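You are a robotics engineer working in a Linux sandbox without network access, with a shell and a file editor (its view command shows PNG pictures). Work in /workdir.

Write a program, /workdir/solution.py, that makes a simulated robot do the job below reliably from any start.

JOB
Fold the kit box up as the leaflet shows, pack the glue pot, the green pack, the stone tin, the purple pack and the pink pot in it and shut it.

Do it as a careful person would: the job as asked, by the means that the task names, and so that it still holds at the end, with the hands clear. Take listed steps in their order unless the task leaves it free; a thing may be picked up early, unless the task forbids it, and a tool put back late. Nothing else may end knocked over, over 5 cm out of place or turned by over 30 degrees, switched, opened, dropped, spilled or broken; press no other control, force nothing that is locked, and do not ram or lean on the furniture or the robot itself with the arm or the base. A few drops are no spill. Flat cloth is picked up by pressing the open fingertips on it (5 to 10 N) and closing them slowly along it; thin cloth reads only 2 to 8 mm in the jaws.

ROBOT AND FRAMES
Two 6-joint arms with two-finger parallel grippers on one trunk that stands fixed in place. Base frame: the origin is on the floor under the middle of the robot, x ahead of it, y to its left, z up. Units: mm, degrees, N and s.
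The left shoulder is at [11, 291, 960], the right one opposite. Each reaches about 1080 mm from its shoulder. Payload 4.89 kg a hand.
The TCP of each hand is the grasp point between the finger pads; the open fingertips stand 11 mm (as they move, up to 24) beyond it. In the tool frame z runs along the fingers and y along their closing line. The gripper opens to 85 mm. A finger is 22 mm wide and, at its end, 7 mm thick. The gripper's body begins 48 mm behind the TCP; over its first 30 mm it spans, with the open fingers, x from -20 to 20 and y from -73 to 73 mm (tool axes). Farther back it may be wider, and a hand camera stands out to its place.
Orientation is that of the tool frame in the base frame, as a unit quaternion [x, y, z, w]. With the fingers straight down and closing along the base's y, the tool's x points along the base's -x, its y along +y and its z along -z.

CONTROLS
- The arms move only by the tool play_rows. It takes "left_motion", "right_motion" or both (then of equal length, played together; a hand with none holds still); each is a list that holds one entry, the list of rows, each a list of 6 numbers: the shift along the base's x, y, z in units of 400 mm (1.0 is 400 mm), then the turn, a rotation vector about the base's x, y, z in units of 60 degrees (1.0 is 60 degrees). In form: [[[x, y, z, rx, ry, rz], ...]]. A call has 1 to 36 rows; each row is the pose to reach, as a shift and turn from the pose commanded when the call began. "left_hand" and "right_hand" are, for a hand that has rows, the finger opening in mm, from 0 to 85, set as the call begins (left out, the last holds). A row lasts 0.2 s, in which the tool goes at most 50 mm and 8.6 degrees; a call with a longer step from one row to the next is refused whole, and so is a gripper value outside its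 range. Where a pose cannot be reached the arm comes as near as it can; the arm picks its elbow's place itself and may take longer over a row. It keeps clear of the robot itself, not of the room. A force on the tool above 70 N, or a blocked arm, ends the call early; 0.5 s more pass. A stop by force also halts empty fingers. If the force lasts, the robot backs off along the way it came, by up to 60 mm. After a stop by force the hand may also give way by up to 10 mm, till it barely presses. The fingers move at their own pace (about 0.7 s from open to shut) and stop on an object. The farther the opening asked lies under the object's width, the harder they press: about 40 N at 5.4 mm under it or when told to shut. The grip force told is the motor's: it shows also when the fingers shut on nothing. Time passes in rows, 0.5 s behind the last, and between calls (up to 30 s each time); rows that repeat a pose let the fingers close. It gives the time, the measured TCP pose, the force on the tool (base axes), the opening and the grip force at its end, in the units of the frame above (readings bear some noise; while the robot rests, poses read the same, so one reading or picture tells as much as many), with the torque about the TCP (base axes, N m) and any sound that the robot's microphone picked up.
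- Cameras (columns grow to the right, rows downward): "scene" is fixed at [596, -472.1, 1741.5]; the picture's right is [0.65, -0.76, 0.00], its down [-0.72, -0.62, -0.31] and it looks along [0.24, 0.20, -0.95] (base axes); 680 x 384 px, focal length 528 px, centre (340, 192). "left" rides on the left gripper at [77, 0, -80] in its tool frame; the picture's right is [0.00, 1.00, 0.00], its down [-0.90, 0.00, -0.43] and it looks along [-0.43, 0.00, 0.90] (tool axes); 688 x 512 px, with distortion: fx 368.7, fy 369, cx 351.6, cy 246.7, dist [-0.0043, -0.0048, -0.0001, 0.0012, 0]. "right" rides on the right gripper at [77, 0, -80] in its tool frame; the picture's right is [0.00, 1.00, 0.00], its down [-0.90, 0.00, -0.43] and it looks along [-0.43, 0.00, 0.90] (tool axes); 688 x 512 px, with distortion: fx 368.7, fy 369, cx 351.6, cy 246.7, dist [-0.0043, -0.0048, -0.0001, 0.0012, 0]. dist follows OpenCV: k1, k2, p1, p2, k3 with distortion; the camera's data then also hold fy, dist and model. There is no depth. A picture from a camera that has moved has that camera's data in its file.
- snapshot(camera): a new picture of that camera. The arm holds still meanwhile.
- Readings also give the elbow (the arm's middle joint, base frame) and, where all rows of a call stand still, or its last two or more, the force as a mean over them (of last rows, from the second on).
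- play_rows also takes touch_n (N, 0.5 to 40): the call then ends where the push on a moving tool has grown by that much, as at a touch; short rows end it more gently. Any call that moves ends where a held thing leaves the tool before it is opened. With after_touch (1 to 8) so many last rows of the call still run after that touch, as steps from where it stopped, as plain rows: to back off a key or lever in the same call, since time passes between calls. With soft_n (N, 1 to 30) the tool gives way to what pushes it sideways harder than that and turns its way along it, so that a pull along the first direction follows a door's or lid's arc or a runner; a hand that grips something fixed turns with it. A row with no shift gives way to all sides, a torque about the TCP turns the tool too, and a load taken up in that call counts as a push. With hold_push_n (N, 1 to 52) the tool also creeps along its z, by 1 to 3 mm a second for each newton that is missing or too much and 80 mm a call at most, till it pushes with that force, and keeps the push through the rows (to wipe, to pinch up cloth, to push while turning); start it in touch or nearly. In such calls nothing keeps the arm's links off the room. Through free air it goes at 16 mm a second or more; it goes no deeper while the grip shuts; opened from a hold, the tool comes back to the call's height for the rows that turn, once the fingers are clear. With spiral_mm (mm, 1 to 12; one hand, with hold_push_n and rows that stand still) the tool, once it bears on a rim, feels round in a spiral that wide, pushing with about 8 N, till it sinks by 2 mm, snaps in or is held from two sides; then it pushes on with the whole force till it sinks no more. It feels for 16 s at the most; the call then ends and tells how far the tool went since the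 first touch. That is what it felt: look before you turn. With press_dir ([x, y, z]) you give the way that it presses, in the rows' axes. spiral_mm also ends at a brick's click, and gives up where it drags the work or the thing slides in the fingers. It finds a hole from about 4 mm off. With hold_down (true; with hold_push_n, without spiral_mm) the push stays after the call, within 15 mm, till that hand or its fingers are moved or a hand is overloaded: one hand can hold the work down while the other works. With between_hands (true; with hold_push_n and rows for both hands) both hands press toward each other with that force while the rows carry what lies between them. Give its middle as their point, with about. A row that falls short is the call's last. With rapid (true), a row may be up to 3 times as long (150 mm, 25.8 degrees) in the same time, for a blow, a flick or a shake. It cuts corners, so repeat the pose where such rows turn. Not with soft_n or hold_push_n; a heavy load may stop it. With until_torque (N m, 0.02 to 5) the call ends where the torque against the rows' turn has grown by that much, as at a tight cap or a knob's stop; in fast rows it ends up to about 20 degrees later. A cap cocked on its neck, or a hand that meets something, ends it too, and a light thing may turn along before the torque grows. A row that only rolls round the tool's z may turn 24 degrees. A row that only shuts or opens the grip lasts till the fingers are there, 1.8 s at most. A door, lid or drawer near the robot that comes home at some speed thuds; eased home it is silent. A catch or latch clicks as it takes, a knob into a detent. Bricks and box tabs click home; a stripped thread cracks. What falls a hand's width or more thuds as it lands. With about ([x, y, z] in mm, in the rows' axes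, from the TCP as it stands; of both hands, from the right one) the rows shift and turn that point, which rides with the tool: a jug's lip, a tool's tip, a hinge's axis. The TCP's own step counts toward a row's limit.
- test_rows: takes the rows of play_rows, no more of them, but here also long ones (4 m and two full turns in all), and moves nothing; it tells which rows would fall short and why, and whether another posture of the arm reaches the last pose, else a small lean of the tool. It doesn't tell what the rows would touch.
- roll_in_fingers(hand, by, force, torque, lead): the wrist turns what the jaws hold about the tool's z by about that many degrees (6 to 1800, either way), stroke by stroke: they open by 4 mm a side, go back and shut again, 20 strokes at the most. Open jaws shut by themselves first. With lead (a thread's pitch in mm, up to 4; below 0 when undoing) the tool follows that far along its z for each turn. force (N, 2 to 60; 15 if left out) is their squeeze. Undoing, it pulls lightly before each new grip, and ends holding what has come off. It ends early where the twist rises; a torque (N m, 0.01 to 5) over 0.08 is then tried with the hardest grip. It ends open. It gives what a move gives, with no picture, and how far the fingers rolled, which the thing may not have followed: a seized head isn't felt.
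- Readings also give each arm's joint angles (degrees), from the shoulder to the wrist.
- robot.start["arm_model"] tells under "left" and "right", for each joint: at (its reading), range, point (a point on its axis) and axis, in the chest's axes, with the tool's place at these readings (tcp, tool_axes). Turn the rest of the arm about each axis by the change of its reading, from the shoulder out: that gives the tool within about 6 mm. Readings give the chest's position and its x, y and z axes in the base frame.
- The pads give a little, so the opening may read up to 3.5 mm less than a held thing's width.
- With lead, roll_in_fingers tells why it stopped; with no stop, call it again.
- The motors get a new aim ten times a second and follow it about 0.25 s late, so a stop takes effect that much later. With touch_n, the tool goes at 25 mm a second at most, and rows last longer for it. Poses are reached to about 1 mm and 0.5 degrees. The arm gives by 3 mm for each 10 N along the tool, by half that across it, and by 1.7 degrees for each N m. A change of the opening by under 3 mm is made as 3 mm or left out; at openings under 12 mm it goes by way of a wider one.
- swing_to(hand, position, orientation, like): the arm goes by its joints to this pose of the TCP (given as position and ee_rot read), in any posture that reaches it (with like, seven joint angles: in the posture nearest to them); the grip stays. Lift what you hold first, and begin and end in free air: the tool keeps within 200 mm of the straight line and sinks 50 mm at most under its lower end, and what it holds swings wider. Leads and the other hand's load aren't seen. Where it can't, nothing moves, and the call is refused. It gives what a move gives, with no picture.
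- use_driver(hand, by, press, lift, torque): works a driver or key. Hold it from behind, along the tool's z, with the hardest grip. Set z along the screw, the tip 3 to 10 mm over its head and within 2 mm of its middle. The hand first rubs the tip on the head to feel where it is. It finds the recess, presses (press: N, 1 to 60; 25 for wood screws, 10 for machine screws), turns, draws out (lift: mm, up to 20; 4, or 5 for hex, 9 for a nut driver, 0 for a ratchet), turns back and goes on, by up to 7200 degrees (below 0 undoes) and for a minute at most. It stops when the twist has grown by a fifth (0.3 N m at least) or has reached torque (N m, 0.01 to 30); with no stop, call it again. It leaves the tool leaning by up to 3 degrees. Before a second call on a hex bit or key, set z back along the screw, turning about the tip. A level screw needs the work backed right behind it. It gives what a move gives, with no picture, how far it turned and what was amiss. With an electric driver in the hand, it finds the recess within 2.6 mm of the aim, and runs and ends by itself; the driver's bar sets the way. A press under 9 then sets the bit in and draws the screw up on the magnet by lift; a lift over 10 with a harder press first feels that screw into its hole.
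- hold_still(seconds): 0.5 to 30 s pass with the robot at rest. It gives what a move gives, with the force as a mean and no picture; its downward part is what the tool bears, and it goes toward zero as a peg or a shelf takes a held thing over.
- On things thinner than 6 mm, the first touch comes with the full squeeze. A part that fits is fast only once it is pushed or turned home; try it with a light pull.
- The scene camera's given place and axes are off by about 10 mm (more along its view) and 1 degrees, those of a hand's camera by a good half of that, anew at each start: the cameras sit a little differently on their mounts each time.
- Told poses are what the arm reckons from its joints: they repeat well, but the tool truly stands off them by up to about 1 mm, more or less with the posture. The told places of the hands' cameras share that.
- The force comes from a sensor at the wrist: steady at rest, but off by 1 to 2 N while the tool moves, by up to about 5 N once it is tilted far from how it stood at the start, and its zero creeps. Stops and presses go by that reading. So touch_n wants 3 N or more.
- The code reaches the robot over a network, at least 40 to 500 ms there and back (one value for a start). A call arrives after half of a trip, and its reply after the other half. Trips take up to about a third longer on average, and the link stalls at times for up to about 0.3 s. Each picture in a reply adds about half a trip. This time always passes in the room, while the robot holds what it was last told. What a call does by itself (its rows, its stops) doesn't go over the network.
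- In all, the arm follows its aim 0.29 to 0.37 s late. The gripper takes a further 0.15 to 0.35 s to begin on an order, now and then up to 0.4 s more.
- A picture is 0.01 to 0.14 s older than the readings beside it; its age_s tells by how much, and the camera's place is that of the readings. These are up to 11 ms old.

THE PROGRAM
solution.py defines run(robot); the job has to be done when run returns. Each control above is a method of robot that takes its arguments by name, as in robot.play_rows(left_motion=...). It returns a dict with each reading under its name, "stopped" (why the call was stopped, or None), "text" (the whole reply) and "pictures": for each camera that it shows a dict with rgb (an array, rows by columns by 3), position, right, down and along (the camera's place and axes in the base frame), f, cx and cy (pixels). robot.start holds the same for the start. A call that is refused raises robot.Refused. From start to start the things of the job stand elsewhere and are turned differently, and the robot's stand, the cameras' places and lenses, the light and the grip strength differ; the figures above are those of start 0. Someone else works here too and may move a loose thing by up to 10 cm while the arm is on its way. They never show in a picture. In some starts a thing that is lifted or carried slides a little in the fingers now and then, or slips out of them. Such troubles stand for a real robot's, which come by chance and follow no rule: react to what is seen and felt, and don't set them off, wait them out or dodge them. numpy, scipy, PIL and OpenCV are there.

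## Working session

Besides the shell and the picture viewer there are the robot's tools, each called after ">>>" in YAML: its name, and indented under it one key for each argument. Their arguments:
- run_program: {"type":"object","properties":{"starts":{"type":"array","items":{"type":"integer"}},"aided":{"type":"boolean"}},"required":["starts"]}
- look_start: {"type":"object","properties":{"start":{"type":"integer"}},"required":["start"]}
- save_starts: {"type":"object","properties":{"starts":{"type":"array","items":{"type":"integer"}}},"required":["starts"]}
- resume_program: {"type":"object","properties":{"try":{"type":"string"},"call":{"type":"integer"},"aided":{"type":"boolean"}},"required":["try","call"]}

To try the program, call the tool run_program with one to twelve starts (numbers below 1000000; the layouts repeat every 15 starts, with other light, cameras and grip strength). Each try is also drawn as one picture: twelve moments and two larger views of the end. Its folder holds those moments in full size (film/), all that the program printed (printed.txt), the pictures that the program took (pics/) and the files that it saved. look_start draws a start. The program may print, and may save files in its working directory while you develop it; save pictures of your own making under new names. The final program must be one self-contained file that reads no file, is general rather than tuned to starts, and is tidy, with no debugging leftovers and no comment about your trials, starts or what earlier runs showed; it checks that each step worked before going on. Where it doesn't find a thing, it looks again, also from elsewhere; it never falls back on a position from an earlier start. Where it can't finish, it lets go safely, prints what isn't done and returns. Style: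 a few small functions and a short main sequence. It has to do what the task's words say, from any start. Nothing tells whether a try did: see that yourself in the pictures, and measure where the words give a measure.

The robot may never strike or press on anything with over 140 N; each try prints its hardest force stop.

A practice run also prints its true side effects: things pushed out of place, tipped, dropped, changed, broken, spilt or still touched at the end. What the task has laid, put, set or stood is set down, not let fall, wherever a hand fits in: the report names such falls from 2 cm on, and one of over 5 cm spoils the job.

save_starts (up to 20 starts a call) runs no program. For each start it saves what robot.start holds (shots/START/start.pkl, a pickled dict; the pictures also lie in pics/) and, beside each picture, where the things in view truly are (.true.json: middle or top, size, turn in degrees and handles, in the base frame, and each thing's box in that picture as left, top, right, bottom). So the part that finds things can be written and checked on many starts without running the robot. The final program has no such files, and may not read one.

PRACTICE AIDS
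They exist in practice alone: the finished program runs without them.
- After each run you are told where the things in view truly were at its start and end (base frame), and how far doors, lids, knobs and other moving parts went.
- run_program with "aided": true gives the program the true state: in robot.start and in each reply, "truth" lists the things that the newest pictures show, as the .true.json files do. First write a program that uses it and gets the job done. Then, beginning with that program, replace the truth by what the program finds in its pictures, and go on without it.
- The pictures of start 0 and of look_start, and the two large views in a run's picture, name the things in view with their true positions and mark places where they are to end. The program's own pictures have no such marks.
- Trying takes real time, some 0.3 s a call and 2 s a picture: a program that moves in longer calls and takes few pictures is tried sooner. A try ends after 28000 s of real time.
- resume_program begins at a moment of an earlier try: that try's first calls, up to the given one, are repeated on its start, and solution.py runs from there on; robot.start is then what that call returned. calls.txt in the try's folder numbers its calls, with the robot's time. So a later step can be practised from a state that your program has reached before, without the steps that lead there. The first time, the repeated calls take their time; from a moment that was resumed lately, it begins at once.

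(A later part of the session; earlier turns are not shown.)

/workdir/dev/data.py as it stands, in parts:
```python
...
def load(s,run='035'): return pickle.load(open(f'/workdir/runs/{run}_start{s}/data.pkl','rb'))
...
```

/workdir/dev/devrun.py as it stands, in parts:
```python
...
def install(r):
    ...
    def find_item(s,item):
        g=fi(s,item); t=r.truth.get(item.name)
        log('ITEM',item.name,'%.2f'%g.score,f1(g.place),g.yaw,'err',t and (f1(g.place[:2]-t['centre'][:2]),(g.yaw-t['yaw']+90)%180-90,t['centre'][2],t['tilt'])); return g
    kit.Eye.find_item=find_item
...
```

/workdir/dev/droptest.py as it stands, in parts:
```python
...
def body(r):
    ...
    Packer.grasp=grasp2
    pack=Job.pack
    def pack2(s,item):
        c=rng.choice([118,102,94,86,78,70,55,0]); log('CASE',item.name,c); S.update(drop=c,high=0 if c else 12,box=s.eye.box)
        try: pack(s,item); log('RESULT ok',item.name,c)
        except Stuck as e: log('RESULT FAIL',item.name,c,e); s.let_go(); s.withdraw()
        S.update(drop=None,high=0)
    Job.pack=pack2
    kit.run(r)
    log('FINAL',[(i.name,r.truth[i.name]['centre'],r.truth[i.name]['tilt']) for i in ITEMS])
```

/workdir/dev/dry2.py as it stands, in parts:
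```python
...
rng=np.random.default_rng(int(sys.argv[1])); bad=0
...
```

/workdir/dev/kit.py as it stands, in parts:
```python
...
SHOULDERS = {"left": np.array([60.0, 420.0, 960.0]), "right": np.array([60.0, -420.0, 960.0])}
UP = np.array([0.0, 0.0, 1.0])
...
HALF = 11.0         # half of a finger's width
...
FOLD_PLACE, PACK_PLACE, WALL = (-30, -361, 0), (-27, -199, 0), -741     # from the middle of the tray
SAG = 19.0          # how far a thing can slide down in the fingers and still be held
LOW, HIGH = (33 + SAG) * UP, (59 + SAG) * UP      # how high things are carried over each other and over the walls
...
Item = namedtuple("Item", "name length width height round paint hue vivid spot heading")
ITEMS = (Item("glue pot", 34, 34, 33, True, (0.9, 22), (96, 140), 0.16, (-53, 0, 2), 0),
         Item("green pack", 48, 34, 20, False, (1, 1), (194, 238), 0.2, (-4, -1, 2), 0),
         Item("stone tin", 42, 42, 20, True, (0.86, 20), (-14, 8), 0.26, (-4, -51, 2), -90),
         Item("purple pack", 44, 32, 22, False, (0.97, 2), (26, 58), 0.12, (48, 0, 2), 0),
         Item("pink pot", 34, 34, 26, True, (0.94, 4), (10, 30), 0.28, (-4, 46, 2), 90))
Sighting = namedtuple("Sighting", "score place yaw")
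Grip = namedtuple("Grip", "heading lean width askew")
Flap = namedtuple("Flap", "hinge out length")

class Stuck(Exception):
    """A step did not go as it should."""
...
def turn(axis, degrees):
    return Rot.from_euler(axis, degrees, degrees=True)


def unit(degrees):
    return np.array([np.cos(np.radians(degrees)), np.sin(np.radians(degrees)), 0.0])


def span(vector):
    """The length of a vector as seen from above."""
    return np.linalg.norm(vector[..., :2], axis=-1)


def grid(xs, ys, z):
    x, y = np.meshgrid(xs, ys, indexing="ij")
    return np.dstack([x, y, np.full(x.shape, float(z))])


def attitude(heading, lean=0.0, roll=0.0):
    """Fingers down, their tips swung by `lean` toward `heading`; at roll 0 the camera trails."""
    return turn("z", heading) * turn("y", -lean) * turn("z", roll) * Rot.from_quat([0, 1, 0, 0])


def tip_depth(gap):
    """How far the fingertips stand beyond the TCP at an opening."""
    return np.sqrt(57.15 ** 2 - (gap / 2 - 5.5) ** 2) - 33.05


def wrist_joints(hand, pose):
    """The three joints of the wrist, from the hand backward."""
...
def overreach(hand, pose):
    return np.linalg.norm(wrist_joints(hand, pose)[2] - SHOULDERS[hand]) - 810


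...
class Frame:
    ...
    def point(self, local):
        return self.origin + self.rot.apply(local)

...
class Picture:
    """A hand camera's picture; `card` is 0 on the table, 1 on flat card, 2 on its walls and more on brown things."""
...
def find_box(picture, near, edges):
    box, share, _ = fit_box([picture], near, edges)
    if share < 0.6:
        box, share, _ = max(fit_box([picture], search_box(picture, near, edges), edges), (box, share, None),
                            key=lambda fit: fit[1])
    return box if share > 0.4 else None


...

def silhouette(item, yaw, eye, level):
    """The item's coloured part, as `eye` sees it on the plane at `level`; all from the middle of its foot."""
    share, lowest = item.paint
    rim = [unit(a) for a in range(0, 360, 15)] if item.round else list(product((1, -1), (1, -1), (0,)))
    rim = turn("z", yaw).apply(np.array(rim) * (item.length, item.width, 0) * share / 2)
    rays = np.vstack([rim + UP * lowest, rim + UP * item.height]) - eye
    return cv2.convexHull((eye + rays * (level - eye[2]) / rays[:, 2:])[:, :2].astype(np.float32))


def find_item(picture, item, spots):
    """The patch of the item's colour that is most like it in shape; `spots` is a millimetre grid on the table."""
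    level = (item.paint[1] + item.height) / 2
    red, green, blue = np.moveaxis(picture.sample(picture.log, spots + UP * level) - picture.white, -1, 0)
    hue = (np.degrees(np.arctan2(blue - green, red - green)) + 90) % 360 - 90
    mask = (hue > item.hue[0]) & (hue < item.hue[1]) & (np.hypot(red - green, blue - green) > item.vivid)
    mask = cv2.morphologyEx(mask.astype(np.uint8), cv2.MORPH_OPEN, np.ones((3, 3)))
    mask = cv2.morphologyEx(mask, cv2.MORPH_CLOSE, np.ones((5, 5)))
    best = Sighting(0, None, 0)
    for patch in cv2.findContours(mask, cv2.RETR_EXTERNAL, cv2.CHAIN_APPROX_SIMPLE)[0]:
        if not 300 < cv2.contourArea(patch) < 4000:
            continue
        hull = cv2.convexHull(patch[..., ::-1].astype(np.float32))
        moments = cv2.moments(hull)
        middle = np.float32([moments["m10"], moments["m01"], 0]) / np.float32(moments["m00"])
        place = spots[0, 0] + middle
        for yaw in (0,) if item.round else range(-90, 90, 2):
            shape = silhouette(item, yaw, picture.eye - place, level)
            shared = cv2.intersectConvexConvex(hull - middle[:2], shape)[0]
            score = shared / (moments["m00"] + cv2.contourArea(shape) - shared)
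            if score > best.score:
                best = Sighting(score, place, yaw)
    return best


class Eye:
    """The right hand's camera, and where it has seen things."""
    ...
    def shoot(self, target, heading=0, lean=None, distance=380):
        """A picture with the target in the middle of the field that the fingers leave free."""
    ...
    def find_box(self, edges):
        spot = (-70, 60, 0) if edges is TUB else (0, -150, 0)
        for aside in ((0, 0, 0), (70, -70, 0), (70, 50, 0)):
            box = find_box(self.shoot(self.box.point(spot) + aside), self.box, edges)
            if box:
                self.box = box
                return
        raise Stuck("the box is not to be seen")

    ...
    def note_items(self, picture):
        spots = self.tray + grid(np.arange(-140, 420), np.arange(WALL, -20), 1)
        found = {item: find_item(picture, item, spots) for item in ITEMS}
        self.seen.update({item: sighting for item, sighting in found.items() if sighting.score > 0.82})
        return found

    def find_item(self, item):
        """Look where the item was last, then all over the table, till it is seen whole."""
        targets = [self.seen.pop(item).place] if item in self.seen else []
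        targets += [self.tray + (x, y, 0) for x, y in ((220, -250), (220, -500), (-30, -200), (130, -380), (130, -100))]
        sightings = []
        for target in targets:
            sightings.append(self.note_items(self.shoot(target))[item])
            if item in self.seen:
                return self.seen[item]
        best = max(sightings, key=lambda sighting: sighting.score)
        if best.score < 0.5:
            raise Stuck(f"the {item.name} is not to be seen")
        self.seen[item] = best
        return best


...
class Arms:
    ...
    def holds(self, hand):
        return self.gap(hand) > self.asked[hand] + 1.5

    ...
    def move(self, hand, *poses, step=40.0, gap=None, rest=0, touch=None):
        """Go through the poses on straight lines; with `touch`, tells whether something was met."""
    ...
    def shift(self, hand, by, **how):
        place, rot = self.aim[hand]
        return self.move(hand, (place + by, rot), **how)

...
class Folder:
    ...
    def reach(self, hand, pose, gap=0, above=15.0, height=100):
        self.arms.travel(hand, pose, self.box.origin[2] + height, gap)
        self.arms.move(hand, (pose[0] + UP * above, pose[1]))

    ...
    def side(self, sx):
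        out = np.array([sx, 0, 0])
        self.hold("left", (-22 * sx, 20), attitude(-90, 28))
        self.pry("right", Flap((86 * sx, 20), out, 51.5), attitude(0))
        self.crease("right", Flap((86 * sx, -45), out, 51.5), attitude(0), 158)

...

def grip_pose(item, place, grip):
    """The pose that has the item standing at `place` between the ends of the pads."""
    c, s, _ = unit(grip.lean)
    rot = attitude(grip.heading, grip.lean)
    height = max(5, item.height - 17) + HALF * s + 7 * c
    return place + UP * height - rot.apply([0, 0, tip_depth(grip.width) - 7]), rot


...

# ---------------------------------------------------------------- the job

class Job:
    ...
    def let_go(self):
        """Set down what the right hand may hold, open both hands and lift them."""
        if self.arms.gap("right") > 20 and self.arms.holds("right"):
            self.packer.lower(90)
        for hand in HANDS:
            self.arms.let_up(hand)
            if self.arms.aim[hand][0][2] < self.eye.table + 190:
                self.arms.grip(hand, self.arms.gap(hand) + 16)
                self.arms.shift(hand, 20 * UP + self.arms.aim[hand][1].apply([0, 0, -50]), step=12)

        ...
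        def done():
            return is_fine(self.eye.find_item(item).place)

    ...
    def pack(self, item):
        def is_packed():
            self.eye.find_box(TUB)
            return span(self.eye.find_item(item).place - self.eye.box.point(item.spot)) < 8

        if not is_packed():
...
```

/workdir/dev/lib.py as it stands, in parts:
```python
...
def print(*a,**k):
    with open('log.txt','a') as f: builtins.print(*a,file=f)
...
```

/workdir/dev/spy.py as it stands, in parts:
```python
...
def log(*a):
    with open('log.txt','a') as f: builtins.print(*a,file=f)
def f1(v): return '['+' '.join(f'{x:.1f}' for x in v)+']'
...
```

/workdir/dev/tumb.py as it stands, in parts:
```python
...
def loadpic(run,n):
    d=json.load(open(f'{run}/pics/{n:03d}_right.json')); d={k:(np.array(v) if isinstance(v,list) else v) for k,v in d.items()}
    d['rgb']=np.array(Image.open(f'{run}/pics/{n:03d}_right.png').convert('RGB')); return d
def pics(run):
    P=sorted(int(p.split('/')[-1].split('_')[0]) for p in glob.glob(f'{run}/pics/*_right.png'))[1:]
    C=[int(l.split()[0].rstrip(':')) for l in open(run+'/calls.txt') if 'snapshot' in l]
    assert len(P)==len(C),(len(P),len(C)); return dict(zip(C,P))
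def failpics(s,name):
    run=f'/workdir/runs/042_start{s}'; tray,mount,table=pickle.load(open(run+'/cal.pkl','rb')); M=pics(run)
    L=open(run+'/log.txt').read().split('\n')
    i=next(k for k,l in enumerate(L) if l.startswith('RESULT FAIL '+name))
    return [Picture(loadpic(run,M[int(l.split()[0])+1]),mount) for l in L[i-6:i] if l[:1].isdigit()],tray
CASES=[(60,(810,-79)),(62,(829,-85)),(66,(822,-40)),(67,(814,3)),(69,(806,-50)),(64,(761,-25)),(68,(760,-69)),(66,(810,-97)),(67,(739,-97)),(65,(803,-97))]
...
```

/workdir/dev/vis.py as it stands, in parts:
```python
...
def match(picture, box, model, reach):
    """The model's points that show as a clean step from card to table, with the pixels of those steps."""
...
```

View /workdir/dev/tumb.png

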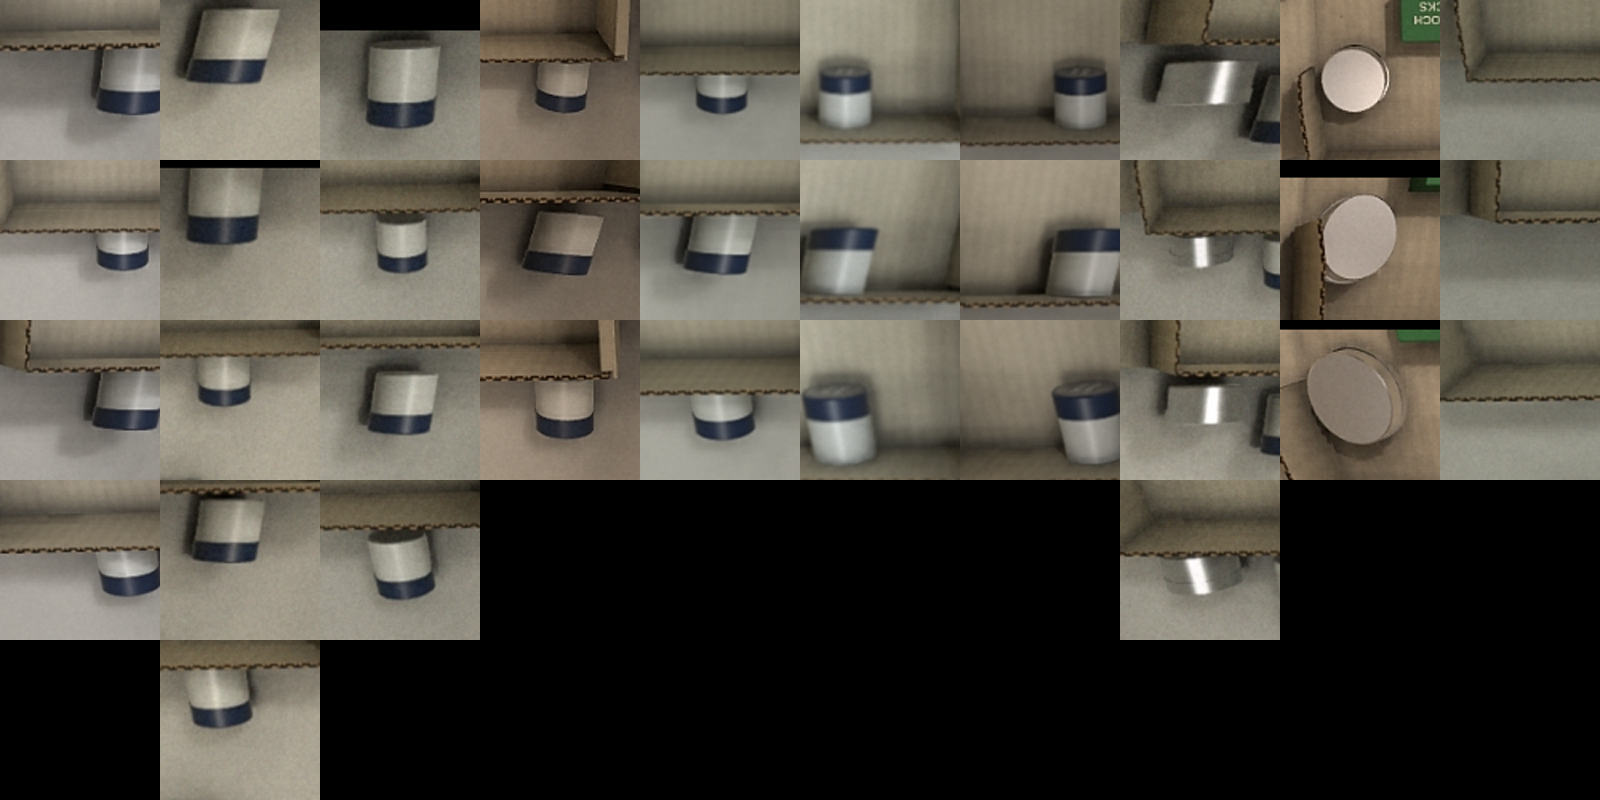

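```bash
cd /workdir/dev; cp kit.py kit_v4.py
python3 - <<'EOF'
s=open('kit.py').read()
def rep(a,b):
    global s
    assert s.count(a)==1,(s.count(a),a); s=s.replace(a,b)
rep('''0.16, (-53, 0, 2), 0),''','''0.16, (-55, 0, 2), 0),''')
rep('''0.2, (-4, -1, 2), 0),''','''0.2, (-2, -1, 2), 0),''')
rep('''0.12, (48, 0, 2), 0),''','''0.12, (50, 0, 2), 0),''')
rep('''Sighting = namedtuple("Sighting", "score place yaw")
Grip = namedtuple("Grip", "heading lean width askew")
''','''Shape = namedtuple("Shape", "length width height round paint")
Sighting = namedtuple("Sighting", "score place yaw shape")
Grip = namedtuple("Grip", "heading lean width height askew")
''')
rep('''def silhouette(item, yaw, eye, level):
    """The item's coloured part, as `eye` sees it on the plane at `level`; all from the middle of its foot."""
    share, lowest = item.paint
    rim = [unit(a) for a in range(0, 360, 15)] if item.round else list(product((1, -1), (1, -1), (0,)))
    rim = turn("z", yaw).apply(np.array(rim) * (item.length, item.width, 0) * share / 2)
    rays = np.vstack([rim + UP * lowest, rim + UP * item.height]) - eye
    return cv2.convexHull((eye + rays * (level - eye[2]) / rays[:, 2:])[:, :2].astype(np.float32))


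def find_item(picture, item, spots):
    """The patch of the item's colour that is most like it in shape; `spots` is a millimetre grid on the table."""
    level = (item.paint[1] + item.height) / 2
''','''def postures(item):
    """The item as it stands, then as it may lie after a fall; each is centred on its coloured part."""
    (share, lowest), size = item.paint, np.array([item.length, item.width, item.height])
    rim = [unit(a) for a in range(0, 360, 15)] if item.round else list(product((1, -1), (1, -1), (0,)))
    rim = np.array(rim) * size * share / 2
    paint = np.vstack([rim + UP * lowest, rim + UP * item.height])
    yield Shape(*size, item.round, paint)
    for tilt in (turn("x", 90), turn("y", 90)):
        length, width, height = abs(tilt.apply(size + UP * lowest))
        yield Shape(length, width, height, False, tilt.apply(paint - paint.mean(0)) + UP * height / 2)


def silhouette(corners, eye, level):
    """The corners' outline, as `eye` sees it on the plane at `level`."""
    rays = corners - eye
    return cv2.convexHull((eye + rays * (level - eye[2]) / rays[:, 2:])[:, :2].astype(np.float32))


def find_item(picture, item, shape, tray):
    """The patch of the item's colour, on the tray's right, that is most like it in that shape."""
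    spots, level = tray + grid(np.arange(-140, 420), np.arange(WALL, -20), 1), shape.paint[:, 2].mean()
''')
rep('''    best = Sighting(0, None, 0)
''','''    best = Sighting(0, None, 0, shape)
''')
rep('''        for yaw in (0,) if item.round else range(-90, 90, 2):
            shape = silhouette(item, yaw, picture.eye - place, level)
            shared = cv2.intersectConvexConvex(hull - middle[:2], shape)[0]
            score = shared / (moments["m00"] + cv2.contourArea(shape) - shared)
            if score > best.score:
                best = Sighting(score, place, yaw)
''','''        for yaw in (0,) if shape.round else range(-90, 90, 2):
            model = silhouette(turn("z", yaw).apply(shape.paint), picture.eye - place, level)
            shared = cv2.intersectConvexConvex(hull - middle[:2], model)[0]
            score = shared / (moments["m00"] + cv2.contourArea(model) - shared)
            if score > best.score:
                best = Sighting(score, place, yaw, shape)
''')
rep('''        spots = self.tray + grid(np.arange(-140, 420), np.arange(WALL, -20), 1)
        found = {item: find_item(picture, item, spots) for item in ITEMS}
        self.seen.update({item: sighting for item, sighting in found.items() if sighting.score > 0.82})
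        return found
''','''        found = {item: find_item(picture, item, next(postures(item)), self.tray) for item in ITEMS}
        self.seen.update({item: sighting for item, sighting in found.items() if sighting.score > 0.82})
''')
rep('''        """Look where the item was last, then all over the table, till it is seen whole."""''',
'''        """Look where the item was last, then all over the table, till it is seen whole; else it may have fallen over."""''')
rep('''        sightings = []
        for target in targets:
            sightings.append(self.note_items(self.shoot(target))[item])
            if item in self.seen:
                return self.seen[item]
        best = max(sightings, key=lambda sighting: sighting.score)
''','''        pictures = []
        for target in targets:
            pictures.append(self.shoot(target))
            self.note_items(pictures[-1])
            if item in self.seen:
                return self.seen[item]
        best = max((find_item(picture, item, shape, self.tray) for picture in pictures for shape in postures(item)),
                   key=lambda sighting: sighting.score)
''')
open('kit.py','w').write(s)
EOF
cat > tumb2.py <<'EOF'
from tumb import *
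import re,ast
# every search that ended with a low score or none: what do the postures make of it?
for s in range(60,70):
    run=f'/workdir/runs/042_start{s}'; tray,mount,table=pickle.load(open(run+'/cal.pkl','rb')); M=pics(run)
    L=open(run+'/log.txt').read().split('\n'); done=set()
    fin={n:(c,t) for n,c,t in ast.literal_eval(next(l for l in L if l.startswith('FINAL'))[6:])}
    for i,l in enumerate(L):
        m=re.match(r'ITEM (\w+ \w+) (0\.\d+) \[(\S+) (\S+) \S+\] (\S+) err \(\'\[(\S+) (\S+)\]\', (\S+), (\S+), (\S+)\)',l); f=re.match(r'RESULT FAIL (\w+ \w+) .* (pot|tin|pack) is not to be seen',l)
        if m and (float(m[2])<0.88 or int(m[10])>20 and int(m[10])<160):
            name=m[1]; true=np.array([float(m[3])-float(m[6]),float(m[4])-float(m[7])]); note=f'old {m[2]} e({m[6]},{m[7]}) z{m[9]} t{m[10]}'
        elif f: name=f[1]; true=np.array(fin[name][0][:2]); note=f'old none final z{fin[name][0][2]} t{fin[name][1]}'
        else: continue
        key=(name,*(true//12))
        if key in done: continue
        done.add(key); item=next(x for x in ITEMS if x.name==name); ns=[]
        for k in range(i-1,i-7,-1):
            if L[k][:1].isdigit() and int(L[k].split()[0])+1 in M: ns.append(int(L[k].split()[0])+1)
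            else: break
        P=[Picture(loadpic(run,M[n]),mount) for n in ns]
        R=[max((find_item(p,item,sh,tray) for p in P),key=lambda g:g.score) for sh in postures(item)]
        b=max(R,key=lambda g:g.score)
        print(s,name,note,len(P),'|',' '.join('%.2f'%g.score for g in R),'->',np.round(b.shape[:3]),b.yaw,None if b.place is None else np.round(b.place[:2]-true,1))
EOF
time python3 tumb2.py
```

```text
60 glue pot old none final z756.0 t88 6 | 0.00 0.00 0.00 -> [34 34 33] 0 None
60 stone tin old 0.82 e(-0.4,-1.4) z752.0 t0 4 | 0.82 0.29 0.29 -> [42 42 20] 0 [-0.4 -1.4]
61 stone tin old 0.85 e(0.2,-0.7) z750.0 t0 1 | 0.85 0.46 0.46 -> [42 42 20] 0 [ 0.2 -0.7]
61 green pack old 0.72 e(5.0,-6.0) z766.0 t90 6 | 0.72 0.81 0.89 -> [21. 34. 48.] 2 [2.4 0.4]
62 glue pot old none final z756.0 t88 6 | 0.00 0.00 0.00 -> [34 34 33] 0 None
62 stone tin old none final z785.0 t86 6 | 0.00 0.00 0.00 -> [42 42 20] 0 None
62 pink pot old 0.73 e(0.7,5.3) z756.0 t0 6 | 0.73 0.82 0.82 -> [34. 30. 34.] 56 [0.6 4.2]
63 green pack old 0.70 e(5.8,-3.0) z757.0 t90 6 | 0.70 0.91 0.89 -> [48. 21. 34.] 78 [1.5 0.4]
63 green pack old 0.64 e(0.8,-0.9) z759.0 t90 6 | 0.64 0.90 0.70 -> [48. 21. 34.] 64 [ 0.5 -1. ]
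63 pink pot old 0.73 e(-0.1,5.4) z756.0 t0 6 | 0.73 0.82 0.82 -> [34. 30. 34.] 56 [-0.1  4.3]
64 glue pot old none final z759.0 t88 6 | 0.00 0.00 0.00 -> [34 34 33] 0 None
64 green pack old 0.91 e(4.5,-1.2) z768.0 t56 4 | 0.91 0.59 0.57 -> [48 34 20] 0 [ 4.5 -1.2]
64 stone tin old 0.87 e(-0.2,-2.5) z750.0 t0 1 | 0.87 0.56 0.56 -> [42 42 20] 0 [-0.2 -2.5]
64 purple pack old 0.69 e(2.8,-4.0) z758.0 t90 6 | 0.69 0.90 0.84 -> [44. 24. 32.] -88 [ 2.1 -2.8]
64 purple pack old 0.73 e(2.5,-1.7) z758.0 t90 6 | 0.73 0.93 0.85 -> [44. 24. 32.] -88 [ 2.  -1.7]
64 purple pack old 0.73 e(1.1,-0.7) z758.0 t90 6 | 0.73 0.92 0.82 -> [44. 24. 32.] 88 [ 0.9 -0.7]
64 pink pot old 0.80 e(-0.1,-3.1) z757.0 t87 6 | 0.80 0.93 0.93 -> [34. 30. 34.] -14 [-1. -2.]
64 pink pot old 0.80 e(3.6,-1.3) z759.0 t87 6 | 0.80 0.90 0.90 -> [34. 30. 34.] 78 [ 3.  -1.7]
65 stone tin old none final z827.0 t0 6 | 0.00 0.00 0.00 -> [42 42 20] 0 None
65 purple pack old 0.70 e(-190.0,282.6) z751.0 t0 6 | 0.70 0.90 0.81 -> [44. 24. 32.] -82 [-190.9  284.2]
65 pink pot old 0.75 e(-147.8,284.2) z753.0 t0 6 | 0.75 0.85 0.85 -> [34. 30. 34.] -22 [-148.1  275.8]
66 glue pot old none final z757.0 t88 6 | 0.00 0.00 0.00 -> [34 34 33] 0 None
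66 green pack old 0.71 e(3.0,2.3) z759.0 t90 6 | 0.71 0.93 0.88 -> [48. 21. 34.] -88 [1.5 1.4]
66 stone tin old none final z761.0 t86 6 | 0.00 0.00 0.00 -> [42 42 20] 0 None
66 pink pot old 0.78 e(2.1,1.9) z759.0 t87 6 | 0.78 0.83 0.83 -> [34. 30. 34.] -84 [2.  1.5]
67 glue pot old none final z757.0 t88 6 | 0.00 0.00 0.00 -> [34 34 33] 0 None
67 stone tin old none final z752.0 t180 6 | 0.00 0.00 0.00 -> [42 42 20] 0 None
68 glue pot old none final z759.0 t88 6 | 0.00 0.00 0.00 -> [34 34 33] 0 None
68 green pack old 0.82 e(7.0,17.3) z800.0 t45 6 | 0.82 0.71 0.66 -> [48 34 20] 4 [ 7.  17.3]
68 green pack old 0.85 e(1.3,6.7) z759.0 t90 5 | 0.85 0.92 0.78 -> [48. 21. 34.] 2 [1.5 2.6]
68 green pack old 0.85 e(0.4,6.8) z759.0 t90 5 | 0.85 0.92 0.79 -> [48. 21. 34.] 2 [0.9 2.7]
68 pink pot old 0.86 e(0.6,28.5) z793.0 t87 5 | 0.86 0.88 0.88 -> [34. 30. 34.] 0 [ 0.8 27.1]
69 glue pot old none final z757.0 t89 6 | 0.00 0.00 0.00 -> [34 34 33] 0 None
69 stone tin old none final z828.0 t0 6 | 0.00 0.00 0.00 -> [42 42 20] 0 None
69 purple pack old 0.68 e(-212.9,262.4) z751.0 t0 6 | 0.68 0.88 0.81 -> [44. 24. 32.] 86 [-214.2  266.1]
69 pink pot old 0.82 e(-171.9,485.9) z753.0 t0 2 | 0.82 0.87 0.87 -> [34. 30. 34.] -72 [-172.  485.]
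real	1m13.450s
user	1m20.115s
sys	0m4.725s
```

```bash
cd /workdir/dev; sed -i 's/if not 300 < cv2.contourArea(patch) < 4000:/if not 150 < cv2.contourArea(patch) < 4000:/' kit.py; cat > tumb3.py <<'EOF'
from tumb import *
for k,(s,p) in enumerate(CASES[:7]):
    P,tray=failpics(s,'glue pot'); out=[]
    for paint in ((0.9,22),(0.95,24),(0.92,25)):
        item=ITEMS[0]._replace(paint=paint)
        R=[max((find_item(q,item,sh,tray) for q in P),key=lambda g:g.score) for sh in list(postures(item))[:2]]
        b=max(R,key=lambda g:g.score); out.append(' '.join('%.2f'%g.score for g in R)+f' {np.round(b.shape[:3])} {b.yaw} {np.round(b.place[:2]-p)}')
    print(s,*out,sep=' | ')
EOF
python3 tumb3.py
```

```text
60 | 0.34 0.68 [34. 55. 34.] 80 [10. 27.] | 0.32 0.72 [34. 57. 34.] 84 [10. 27.] | 0.34 0.78 [34. 58. 34.] 86 [10. 27.]
62 | 0.32 0.76 [34. 55. 34.] 84 [ -5. -10.] | 0.29 0.81 [34. 57. 34.] 88 [ -5. -10.] | 0.32 0.88 [34. 58. 34.] -90 [ -5. -10.]
66 | 0.34 0.68 [34. 55. 34.] 80 [13.  1.] | 0.31 0.71 [34. 57. 34.] 84 [13.  1.] | 0.32 0.77 [34. 58. 34.] 86 [13.  1.]
67 | 0.33 0.74 [34. 55. 34.] 78 [12.  1.] | 0.31 0.78 [34. 57. 34.] 82 [12.  1.] | 0.33 0.85 [34. 58. 34.] 84 [12.  1.]
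69 | 0.33 0.71 [34. 55. 34.] 80 [12. -0.] | 0.31 0.74 [34. 57. 34.] 84 [12. -0.] | 0.33 0.81 [34. 58. 34.] 86 [12. -0.]
64 | 0.31 0.64 [34. 55. 34.] -88 [ -1. -20.] | 0.30 0.72 [34. 57. 34.] -88 [ -1. -20.] | 0.32 0.77 [34. 58. 34.] -90 [ -1. -20.]
68 | 0.35 0.70 [34. 55. 34.] -88 [-0. 28.] | 0.31 0.74 [34. 57. 34.] -90 [-0. 28.] | 0.33 0.80 [34. 58. 34.] 88 [-0. 28.]
```

```bash
cd /workdir/dev; cat > tumb4.py <<'EOF'
from tumb import *
import re
out={}
for run in sorted(glob.glob('/workdir/runs/042_start*'))+sorted(glob.glob('/workdir/runs/038_start*')):
    tray,mount,table=pickle.load(open(run+'/cal.pkl','rb')); M=pics(run); L=open(run+'/log.txt').read().split('\n')
    for i,l in enumerate(L):
        m=re.match(r'ITEM (glue pot) (0\.\d+) \[(\S+) (\S+) \S+\] (\S+) err \(\'\[(\S+) (\S+)\]\', (\S+), (\S+), (0)\)',l)
        if not m or not L[i-1][:1].isdigit() or int(L[i-1].split()[0])+1 not in M: continue
        true=np.array([float(m[3])-float(m[6]),float(m[4])-float(m[7])]); P=Picture(loadpic(run,M[int(L[i-1].split()[0])+1]),mount)
        for paint in ((0.9,22),(0.92,25),(0.94,25),(0.9,25)):
            item=ITEMS[0]._replace(paint=paint); g=find_item(P,item,next(postures(item)),tray)
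            out.setdefault(paint,[]).append((g.score,*(g.place[:2]-true)))
for k,v in out.items():
    v=np.array(v); print(k,len(v),'score',v[:,0].min().round(2),v[:,0].mean().round(3),'err',v[:,1:].mean(0).round(2),abs(v[:,1:]).max(0).round(1))
EOF
python3 tumb4.py
```

```text
(0.9, 22) 63 score 0.91 0.94 err [ 0.2  -0.07] [1.7 1.7]
(0.92, 25) 63 score 0.93 0.956 err [-0.49 -0.09] [2.7 1.7]
(0.94, 25) 63 score 0.9 0.933 err [-0.49 -0.09] [2.7 1.7]
(0.9, 25) 63 score 0.91 0.958 err [-0.49 -0.09] [2.7 1.7]
```

```bash
cd /workdir/dev; python3 - <<'EOF'
s=open('kit.py').read()
def rep(a,b):
    global s
    assert s.count(a)==1,(s.count(a),a); s=s.replace(a,b)
rep('True, (0.9, 22), (96, 140)','True, (0.92, 24), (96, 140)')
a=s.index('def grip_pose('); b=s.index('# ---------------------------------------------------------------- the job')
s=s[:a]+'''def grip_pose(place, grip):
    """The pose that has a thing standing at `place` between the ends of the pads."""
    c, s, _ = unit(grip.lean)
    rot = attitude(grip.heading, grip.lean)
    return place + UP * (grip.height + HALF * s + 7 * c) - rot.apply([0, 0, tip_depth(grip.width) - 7]), rot


def hand_balls(place, grip):
    """Centres and radii of balls round the right hand's open fingers, knuckles, camera and three wrist joints."""
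    pose, jaw = grip_pose(place, grip), grip.width / 2
    corners = [(100, 22, -80)] + [(side * x, y, z) for side in (1, -1)
                                  for x, y, z in ((HALF, jaw + 18, 15), (HALF, jaw + 28, -20), (20, 73, -60))]
    hand = pose[0] + pose[1].apply(np.vstack([corners, np.multiply(corners, (1, -1, 1))]))
    return np.vstack([hand, wrist_joints("right", pose)]), np.array([0] * len(hand) + [45, 45, 63])


def beyond_walls(local):
    """How far points of the box's frame lie outside its walls; below 0 inside."""
    return np.max(abs(local[..., :2]) - (86, 77), axis=-1)


class Packer:
    """The right hand's work on the things, by what the eye has seen."""

    def __init__(self, arms, eye):
        self.arms, self.eye = arms, eye
        self.box_stands = False
        self.stowed = {}

    def is_in_box(self, place):
        return self.box_stands and beyond_walls(self.eye.box.local(place)) < 0

    def is_stowed(self, item):
        place = self.eye.find_item(item).place
        return self.is_in_box(place) and span(place - self.stowed.get(item, np.inf)) < 8

    def others(self, item):
        return [sighting for other, sighting in self.eye.seen.items() if other is not item]

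    def room(self, item, place, points, radii):
        """How far the balls keep from the other things, the open lid and, on the side of `place`, the box's walls."""
        local = self.eye.box.local(points)
        x, y, z = local.T
        gaps = [z - radii + 8]
        if self.box_stands:
            gaps.append(np.maximum(beyond_walls(local) * (-1 if self.is_in_box(place) else 1), z - 54) - radii)
            gaps.append(np.max([abs(x) - 86, abs(y + 187) - 68, z - np.minimum(164, -0.73 * y)], axis=0) - radii)
        for _, middle, yaw, shape in self.others(item):
            sides = abs(turn("z", -yaw).apply(points - middle)[:, :2]) - np.array(shape[:2]) / 2
            beside = span(points - middle) - shape.length / 2 if shape.round else sides.max(1)
            gaps.append(np.maximum(beside, z - shape.height - 6) - radii)
        return np.min(gaps)

    def cost(self, item, place, grip):
        """Low for an upright grip within reach and with room round it, endless with the wrist at the room's wall."""
        points, radii = hand_balls(place, grip)
        if points[-3, 1] < self.eye.tray[1] + WALL + 190:
            return np.inf
        crowding = max(0, 8 - self.room(item, place, points, radii))
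        strain = max(0, 6 + overreach("right", grip_pose(place, grip)))
        return grip.lean + abs(grip.heading) / 20 + 2 * abs(grip.askew) + 4 * crowding + 12 * strain

    def plan(self, item, *goals):
        """The best grip here and at the goals; a pack may have to be taken askew, a lying pot is taken low."""
        _, place, yaw, shape = self.eye.seen[item]
        if shape.round:
            ways = [(heading, shape.width, 0) for heading in range(-140, 141, 10)]
        else:
            ways = [(yaw + 90 * quarter + askew, (shape.width, shape.length)[quarter % 2], askew)
                    for quarter in range(-2, 3) for askew in range(-30, 31, 10)]
        height = 8 if item.round and not shape.round else max(5, shape.height - 17)
        grips = [Grip(heading, lean, width, height, askew) for heading, width, askew in ways if abs(heading) <= 140
                 for lean in range(0, 46, 3)]
        cost, grip = min((max(self.cost(item, at, grip) for at in (place, *goals)), grip) for grip in grips)
        if cost == np.inf:
            raise Stuck(f"the {item.name} is out of reach")
        return grip

    def table_spot(self, item):
        """A place on the table that is clear of the box's way and of the other things, and easy to reach."""
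        spots = (self.eye.tray + grid(np.arange(175, 290, 5), np.arange(WALL + 205, -140, 5), 0)).reshape(-1, 3)
        costs = span(spots - self.eye.seen[item].place) / 10 + np.maximum(0, span(spots - SHOULDERS["right"]) - 890)
        costs += 20 * np.maximum(0, 185 - self.eye.box.local(spots)[:, 0])
        for other in self.others(item):
            costs += 20 * np.maximum(0, 72 - span(spots - other.place))
        return spots[costs.argmin()]

    def box_spot(self, item, grip):
        """The item's place in the box and the hand's heading there: its own or, if that is taken, the best one left."""
        box, radius = self.eye.box, np.array([max(self.eye.seen[item].shape[:2]) / 2])

        def cost(spot, heading):
            goal = box.point(spot)
            crowding = max(0, 2 - self.room(item, goal, goal[None] + UP * radius, radius))
            return (span(spot - item.spot) / 3 + 10 * (heading != item.heading) + 12 * crowding
                    + self.cost(item, goal, grip._replace(heading=box.yaw + heading + grip.askew)))

        spots = [*grid(np.arange(-60, 61, 6), np.arange(-54, 55, 6), 2).reshape(-1, 3), np.array(item.spot)]
        spot, heading = min(product(spots, (-90, 0, 90)), key=lambda choice: cost(*choice))
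        return spot, box.yaw + heading + grip.askew

    def check_hold(self):
        if not self.arms.holds("right"):
            raise Stuck("it is not in the fingers")

    def grasp(self, item, grip):
        place, rot = grip_pose(self.eye.seen[item].place, grip)
        back = rot.apply([0, 0, -1])
        self.arms.move("right", (place + 90 * back, rot), (place + 45 * back, rot),
                       gap=min(85, grip.width + 18 + abs(grip.askew) / 3))
        if self.arms.move("right", (place, rot), step=5, rest=1, touch=8):
            raise Stuck("something is in the fingers' way")
        for gap in np.arange(grip.width - 4, 12, -4):
            self.arms.grip("right", gap)
            if self.arms.holds("right"):
                break
        self.check_hold()

    def release(self):
        self.arms.grip("right", self.arms.gap("right") + 12)
        self.arms.shift("right", 20 * UP + self.arms.aim["right"][1].apply([0, 0, -50]), step=12)

    def draw_nearer(self, item, grip):
        """Draw a far item over the table; if its middle is out of reach, by its near side."""
        self.grasp(item, grip)
        self.arms.shift("right", UP - 40 * unit(grip.heading), step=5, touch=8)
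        self.release()

    def lower(self, by):
        """Go down till the thing in the fingers stands; tells whether that was as low as it should be."""
        floor = self.arms.aim["right"][0][2] - by
        self.arms.shift("right", -(by + 3) * UP, step=5, touch=6)
        return self.arms.pose("right")[0][2] < floor + SAG + 2

    def carry(self, item, grip, route):
        """Take the item by the route's places and headings and set it down; bring it back if that place is taken."""
        self.grasp(item, grip)
        place, rot = self.arms.aim["right"]
        lift = [(place + 30 * UP, rot), (place + 30 * UP + rot.apply([0, 0, -22]), rot)]
        way, end = [grip_pose(at, grip._replace(heading=heading)) for at, heading in route], route[-1][0]
        for poses, step in ((lift, 10), (way, 25)):
            self.arms.move("right", *poses, step=step)
            self.check_hold()
        if not self.lower(end[2] - self.eye.table):
            self.arms.move("right", *reversed(lift + way), step=25)
            raise Stuck("its place is taken")
        self.check_hold()
        self.release()
        self.eye.seen[item] = self.eye.seen[item]._replace(place=np.array([*end[:2], self.eye.table]))

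    def put_aside(self, item):
        spot = self.table_spot(item)
        grip = self.plan(item, spot)
        if overreach("right", grip_pose(self.eye.seen[item].place, grip)) > 0:
            return self.draw_nearer(item, grip)
        self.carry(item, grip, [(spot + LOW, grip.heading + grip.askew)])

    def put_in(self, item):
        """Take the item round the open lid into the box; an awkward one is first moved or turned.

        One that has slipped into the box is taken up and set down again, unless the fingers cannot get at it.
        """
        box, place, grip = self.eye.box, self.eye.seen[item].place, self.plan(item)
        x, y, _ = box.local(place)
        if self.is_in_box(place):
            self.stowed[item] = place
            if self.room(item, place, *hand_balls(place, grip)) < 0:
                return
        elif grip.lean > 18 and x > 170:
            return self.draw_nearer(item, grip)
        elif grip.askew and x > 86:
            return self.put_aside(item)
        spot, heading = self.box_spot(item, grip)
        goal, ways = box.point(spot), [place + HIGH]
        if y < -95:
            clear = 100 - box.local(hand_balls(box.origin, grip)[0][:-3])[:, 0].min()
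            ways = [box.point((max(x, clear), y, 0)) + LOW, box.point((clear, -95, 0)) + LOW]
        entry = box.point((135, spot[1], 0)) if x > 86 or y < -95 else (place + goal) / 2
        self.carry(item, grip, [(way, grip.heading) for way in ways]
                   + [(entry + HIGH, (grip.heading + heading) / 2), (goal + HIGH, heading)])
        self.stowed[item] = goal


'''+s[b:]
rep('''            return span(self.eye.find_item(item).place - self.eye.box.point(item.spot)) < 8
''','''            return self.packer.is_stowed(item)
''')
open('kit.py','w').write(s)
EOF
cat dry.py; cat dry2.py
```

```text
import kit, numpy as np, pickle, sys
from kit import *
import spy, kin, os, traceback
V=os.environ.get('V')
from t3 import layout
class Refused(Exception): pass
class Fake:
    Refused=Refused
    def __init__(s,n):
        s.start=pickle.load(open(f'/workdir/shots/{n}/start.pkl','rb')); s.st={k:v for k,v in s.start.items() if k not in('pictures','truth','arm_model')}; s.st['stopped']=None
        s.K=kin.load(n); s.q={h:np.array(s.st[h+'_joint angles'])[kin.IDX] for h in HANDS}; s.tag=''; s.wall=-590; s.worst={}; s.force=0
    def note(s,k,v):
        if V and v<(20 if k=='arms' else 5): print('  ',s.tag,k,round(v),np.round(s.st['left_position']),np.round(s.st['right_position']),Rot.from_quat(s.st['right_ee_rot']).apply([[0,0,1],[1,0,0]]).round(2).tolist(),[f.name for f in traceback.extract_stack()[-7:-3]])
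        key=(s.tag,k); s.worst[key]=min(s.worst.get(key,999),v)
    def hold_still(s,seconds): s.st['time']+=seconds; return dict(s.st)
    def play_rows(s,**kw):
        hs=[h for h in HANDS if h+'_motion' in kw]; n=len(kw[hs[0]+'_motion'][0]); assert 1<=n<=36,n
        P={h:(np.array(s.st[h+'_position']),Rot.from_quat(s.st[h+'_ee_rot'])) for h in HANDS}
        for h in hs:
            r=np.vstack([np.zeros(6),kw[h+'_motion'][0]]); assert np.linalg.norm(np.diff(r[:,:3],axis=0),axis=1).max()*400<=50
            R=Rot.from_rotvec(r[:,3:]*60,degrees=True); assert np.degrees((R[1:]*R[:-1].inv()).magnitude()).max()<=8.6
            if h+'_hand' in kw: g=kw[h+'_hand']; assert 0<=g<=85; s.st[h+'_finger_gap']=g+4*(g>20 and g<50); s.st[h+'_finger_force']=0
        for i in range(n):
            for h in hs:
                row=np.array(kw[h+'_motion'][0][i]); p=P[h][0]+row[:3]*400; R=Rot.from_rotvec(row[3:]*60,degrees=True)*P[h][1]
                s.st[h+'_position'],s.st[h+'_ee_rot']=p,R.as_quat()
                if i%2==0 or i==n-1:
                    s.q[h],e=s.K[h].ik(p,R.as_matrix(),s.q[h],25)
                    if e>1: s.note('IK'+h,-e)
            if i%4==0 or i==n-1:
                S={h:kin.arm_spheres(s.K[h],s.q[h],s.st[h+'_finger_gap']) for h in HANDS}; a,b=np.vstack(S['left']),np.vstack(S['right'])
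                s.note('arms',kin.gapd(a[::2],b[::2])); s.note('wall',(b[:,1]-b[:,3]).min()-s.wall)
                if s.lid:
                    l=s.lid.local(b[:,:3]); d=np.maximum(np.maximum(abs(l[:,0])-86,abs(l[:,1]+187)-65),l[:,2]-np.minimum(164,(-l[:,1]-80)*.73+58))-b[:,3]; s.note('lid',d.min())
        if 'hold_push_n' in kw and len(kw[hs[0]+'_motion'][0])==8: s.st['heard']='click'
        if 'hold_push_n' in kw: s.st[hs[0]+'_position']=s.st[hs[0]+'_position']+np.array(kw['press_dir'])*kw['hold_push_n']/1.5
        s.st['time']+=n*.2+.8
        for h in HANDS: s.st[h+'_force']=[0,0,20.]
        return dict(s.st)
    def snapshot(s,camera): return {'pictures':{'right':None}}
def dry(n,fold=True):
    r=Fake(n); r.lid=None; T=layout(n); dy=T['brown tray']['centre'][1]-153; r.wall=-590+dy
    kit.Picture=lambda *a:None; kit.print=lambda *a:print('   ',*a) if not a[0].startswith('Done') else None
    rng=np.random.default_rng(int(os.environ.get('SEED',0))); off=np.array([*eval(os.environ.get('OFF','(0,0,0)'))],float)
    def fb(p,near,e):
        if near.yaw==0 and off.any(): return Frame(*(near.origin+(*off[:2],0)),off[2])
        return near
    if not hasattr(kit,'wr'): kit.wr=kit.within_reach
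    def wr(h,p):
        o=kit.overreach(h,p)
        if o>0: r.note('clamp'+h+('LOW' if p[0][2]<800 else ''),-o)
        return kit.wr(h,p)
    kit.within_reach=wr
    kit.find_box=fb; Packer.check_hold=lambda *a:None
    def survey(s):
        s.shoot((730,40),0,10,400); s.tray=np.array([727,151+dy,740.]); m=s.tray+FOLD_PLACE+(55,0,0)
        for y,h,l,d in ((10, 0, 25, 300), (-70, 50, 5, 380), (-40, -60, 15, 400), (-10, 0, -10, 430)): s.shoot(m+(0,y,0),h,l,d)
        b=T['kit box']; s.box=Frame(*b['centre'][:2],740,b['yaw']%360-180)
        for it in ITEMS: s.seen[it]=Sighting(1,np.array([*T[it.name]['centre'][:2],741.]),(T[it.name]['yaw']+90)%180-90)
    Eye.survey=survey
    def bare(s,*p,lean=None): s.shoot(s.box.point(p).mean(0),lean=lean); return True
    Eye.is_bare=bare
    def fi(s,it): s.shoot(s.seen[it].place); return s.seen[it]
    Eye.find_item=fi
    Arms.force=lambda s,h: np.array([0,0,20.])
    if V and not hasattr(Packer,'pl'):
        Packer.pl=Packer.plan; Packer.plan=lambda s,it,*g:(lambda v:(print(it.name,s.eye.seen[it].place,v,g),v)[1])(s.pl(it,*g))
    j=Job(r); ach=j.achieve
    def achieve(task,*a): r.tag=task; ach(task,*a)
    j.achieve=achieve
    try:
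        j.prepare()
        if fold: j.fold_tub(); j.fold_lid()
        else: r.tag='slide'; j.settle(LID,FOLD_PLACE); j.settle(LID,PACK_PLACE)
        r.lid=j.eye.box; j.packer.box_stands=True
        for it in ITEMS: j.pack(it)
        r.lid=None
        if fold: j.shut()
    except Stuck as e: print('STUCK',j.task,e)
    print(n,round(r.st['time']),[(k,round(v)) for k,v in r.worst.items() if v<(20 if k[1]=='arms' else 8)],flush=True)
if __name__=='__main__':
    for a in sys.argv[1:]: dry(int(a.rstrip('f')),a.endswith('f'))
import kit, sys, numpy as np, dry
from kit import *
kit.Picture=lambda *a:None; Packer.check_hold=lambda *a:None
dn=Packer.draw_nearer
def d2(s,it,g): dn(s,it,g); s.eye.seen[it]=s.eye.seen[it]._replace(place=s.eye.seen[it].place-40*unit(g.heading))
Packer.draw_nearer=d2
import traceback
nt=dry.Fake.note
def note(s,k,v):
    if k=='lid' and v<s.worst.get((s.tag,k),5): s.where=([f.name for f in traceback.extract_stack()[-7:-4]],np.round(s.st['right_position']).tolist())
    nt(s,k,v)
dry.Fake.note=note
rng=np.random.default_rng(int(sys.argv[1])); bad=0
for k in range(int(sys.argv[2])):
    r=dry.Fake(0); r.lid=None; j=Job(r); e=j.eye; e.tray=np.array([728,151,740.]); e.box=Frame(702,-47,740,1); j.packer.box_stands=True
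    i=rng.integers(5); it=ITEMS[i]
    for o in ITEMS[:i]: e.seen[o]=Sighting(1,e.box.point(o.spot),0)
    p=np.array([rng.uniform(812,1060),rng.uniform(-550,30),740.]) if k%4 else e.box.point((rng.uniform(20,60),it.spot[1],2))
    yaw=int(rng.integers(-90,90)); e.seen[it]=Sighting(1,p,yaw); j.withdraw(); e.shoot(p); r.lid=e.box; r.worst={}; G=[]
    try:
        for n in range(6):
            g=j.packer.plan(it); G.append((round(g.heading),g.lean,g.askew)); j.packer.put_in(it); j.withdraw()
            if span(e.seen[it].place-e.box.point(it.spot))<3: break
            e.shoot(e.seen[it].place)
        else: G.append('NEVER')
    except Stuck as x: G.append(str(x))
    w=[(a[1],round(v)) for a,v in r.worst.items() if v<(20 if a[1]=='arms' else 5)]
    if w or isinstance(G[-1],str): print(it.name,np.round(p[:2]),yaw,G,w,getattr(r,'where',''),flush=True)
```

```bash
cd /workdir/dev; python3 - <<'EOF'
s=open('kit.py').read()
def rep(a,b):
    global s
    assert s.count(a)==1,(s.count(a),a); s=s.replace(a,b)
rep('''if self.arms.gap("right") > 20 and''','''if self.arms.gap("right") > 14 and''')
rep('''            box = find_box(self.shoot(self.box.point(spot) + aside), self.box, edges)
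            if box:
                self.box = box
                return
''','''            picture = self.shoot(self.box.point(spot) + aside)
            box = find_box(picture, self.box, edges)
            if box:
                self.box = box
                return self.note_items(picture)
''')
open('kit.py','w').write(s)
s=open('dry.py').read()
rep("(T[it.name]['yaw']+90)%180-90)","(T[it.name]['yaw']+90)%180-90,next(postures(it)))")
rep("kit.find_box=fb;","kit.find_box=fb; Eye.note_items=lambda *a:None;")
rep("    print(n,round(r.st['time'])","    print([np.round(j.eye.box.local(j.eye.seen[it].place)[:2]).tolist() for it in ITEMS]); print(n,round(r.st['time'])")
open('dry.py','w').write(s)
s=open('dry2.py').read()
rep("Sighting(1,e.box.point(o.spot),0)","Sighting(1,e.box.point(o.spot),0,next(postures(o)))")
rep("Sighting(1,p,yaw);","Sighting(1,p,yaw,list(postures(it))[rng.choice([0,0,0,1,2])]);")
rep("if span(e.seen[it].place-e.box.point(it.spot))<3: break","if it in j.packer.stowed: break")
rep("    if w or isinstance(G[-1],str): print(it.name,","    off=e.box.local(e.seen[it].place)-it.spot\n    if w or isinstance(G[-1],str) or span(off)>1: print(it.name,np.round(e.seen[it].shape[:3]),np.round(off[:2]),")
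open('dry2.py','w').write(s)
EOF
nproc; (time python3 dry.py 0 1 7f) > d1.txt 2>&1 & (python3 dry.py 2 3 4 5) > d2.txt 2>&1 & (time python3 dry2.py 1 40) > d3.txt 2>&1 & wait; cat d1.txt d2.txt d3.txt
```

```text
2
[[-55.0, 0.0], [-2.0, -1.0], [-4.0, -51.0], [50.0, 0.0], [-4.0, 46.0]]
0 344 []
[[-55.0, 0.0], [-2.0, -1.0], [-4.0, -51.0], [50.0, 0.0], [-4.0, 46.0]]
1 348 [(('move the pink pot to a better place', 'clampright'), -1)]
[[-55.0, 0.0], [-2.0, -1.0], [-6.0, -54.0], [50.0, 0.0], [-6.0, 48.0]]
7 995 [(('fold the far wing', 'arms'), 14)]

real	0m47.646s
user	0m31.675s
sys	0m0.056s
[[-55.0, 0.0], [-2.0, -1.0], [-4.0, -51.0], [50.0, 0.0], [-4.0, 46.0]]
2 276 []
[[-55.0, 0.0], [-2.0, -1.0], [-12.0, -54.0], [54.0, 0.0], [-12.0, 48.0]]
3 299 []
[[-55.0, 0.0], [-2.0, -1.0], [-4.0, -51.0], [54.0, 0.0], [-4.0, 46.0]]
4 347 [(('move the pink pot to a better place', 'clampright'), -4)]
[[-55.0, 0.0], [-2.0, -1.0], [-4.0, -51.0], [50.0, 0.0], [-4.0, 46.0]]
5 307 [(('move the purple pack to a better place', 'clampright'), -8)]
stone tin [42 42 20] [62.  0.] [761. -97.] 2 [(50, 0, 0)] [] 
stone tin [42. 40. 42.] [0. 0.] [1055.    8.] -74 [(26, 45, 10), (6, 39, -10), (16, 24, 0), (16, 15, 0)] [('lid', -39)] (['d2', 'draw_nearer', 'shift'], [994.0, -21.0, 772.0])
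pink pot [34 34 26] [0. 0.] [ 822. -243.] 66 [(140, 18, 0)] [('lid', -5)] (['put_in', 'carry', 'grasp'], [826.0, -247.0, 774.0])
glue pot [34. 57. 34.] [-0.  0.] [1015. -154.] 46 [(46, 27, 0), (46, 15, 0)] [('lid', 0)] (['d2', 'draw_nearer', 'shift'], [984.0, -186.0, 771.0])
pink pot [34 34 26] [56.  0.] [753.  -0.] -56 [(-50, 0, 0)] [] 
pink pot [34. 30. 34.] [33.  0.] [730.  -1.] -40 [(50, 0, 0)] [] 
pink pot [34 34 26] [59.  0.] [757.  -0.] 58 [(50, 0, 0)] [] 

real	1m2.184s
user	0m45.841s
sys	0m0.164s
```

```bash
cd /workdir; python3 - <<'EOF'
s=open('dev/droptest.py').read()
s=s.replace("c=rng.choice([118,102,94,86,78,70,55,0]);","c=rng.choice([118,50,30,0] if item.name=='stone tin' else [102,94,86,78,70,50] if item.round else [102,94,86,78,70,50,0]);")
s=s.replace("    kit.run(r)\n","""    bs=Packer.box_spot
    def bs2(s,item,grip):
        v=bs(s,item,grip); log('SPOT',item.name,v[0],round(v[1])); return v
    Packer.box_spot=bs2
    kit.run(r)
""")
open('dev/droptest.py','w').write(s)
s=open('dev/devrun.py').read()
s=s.replace("log('ITEM',item.name,'%.2f'%g.score,f1(g.place),g.yaw,","log('ITEM',item.name,'%.2f'%g.score,f1(g.place),g.yaw,'x'.join('%.0f'%v for v in g.shape[:3]),")
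open('dev/devrun.py','w').write(s)
EOF
cat > solution.py <<'EOF'
import sys; sys.path.insert(0,'/workdir/dev')
import devrun, droptest
def run(robot): devrun.run(robot, droptest.body)
EOF
python3 -c "
import sys; sys.path.insert(0,'dev'); import devrun, droptest"; python3 -m pyflakes dev/kit.py 2>/dev/null; awk 'length>122' dev/kit.py
```

```text
            rows = [[*(place - start) / 400, *(rot * start_rot.inv()).as_rotvec(degrees=True) / 60] for place, rot in path]
```

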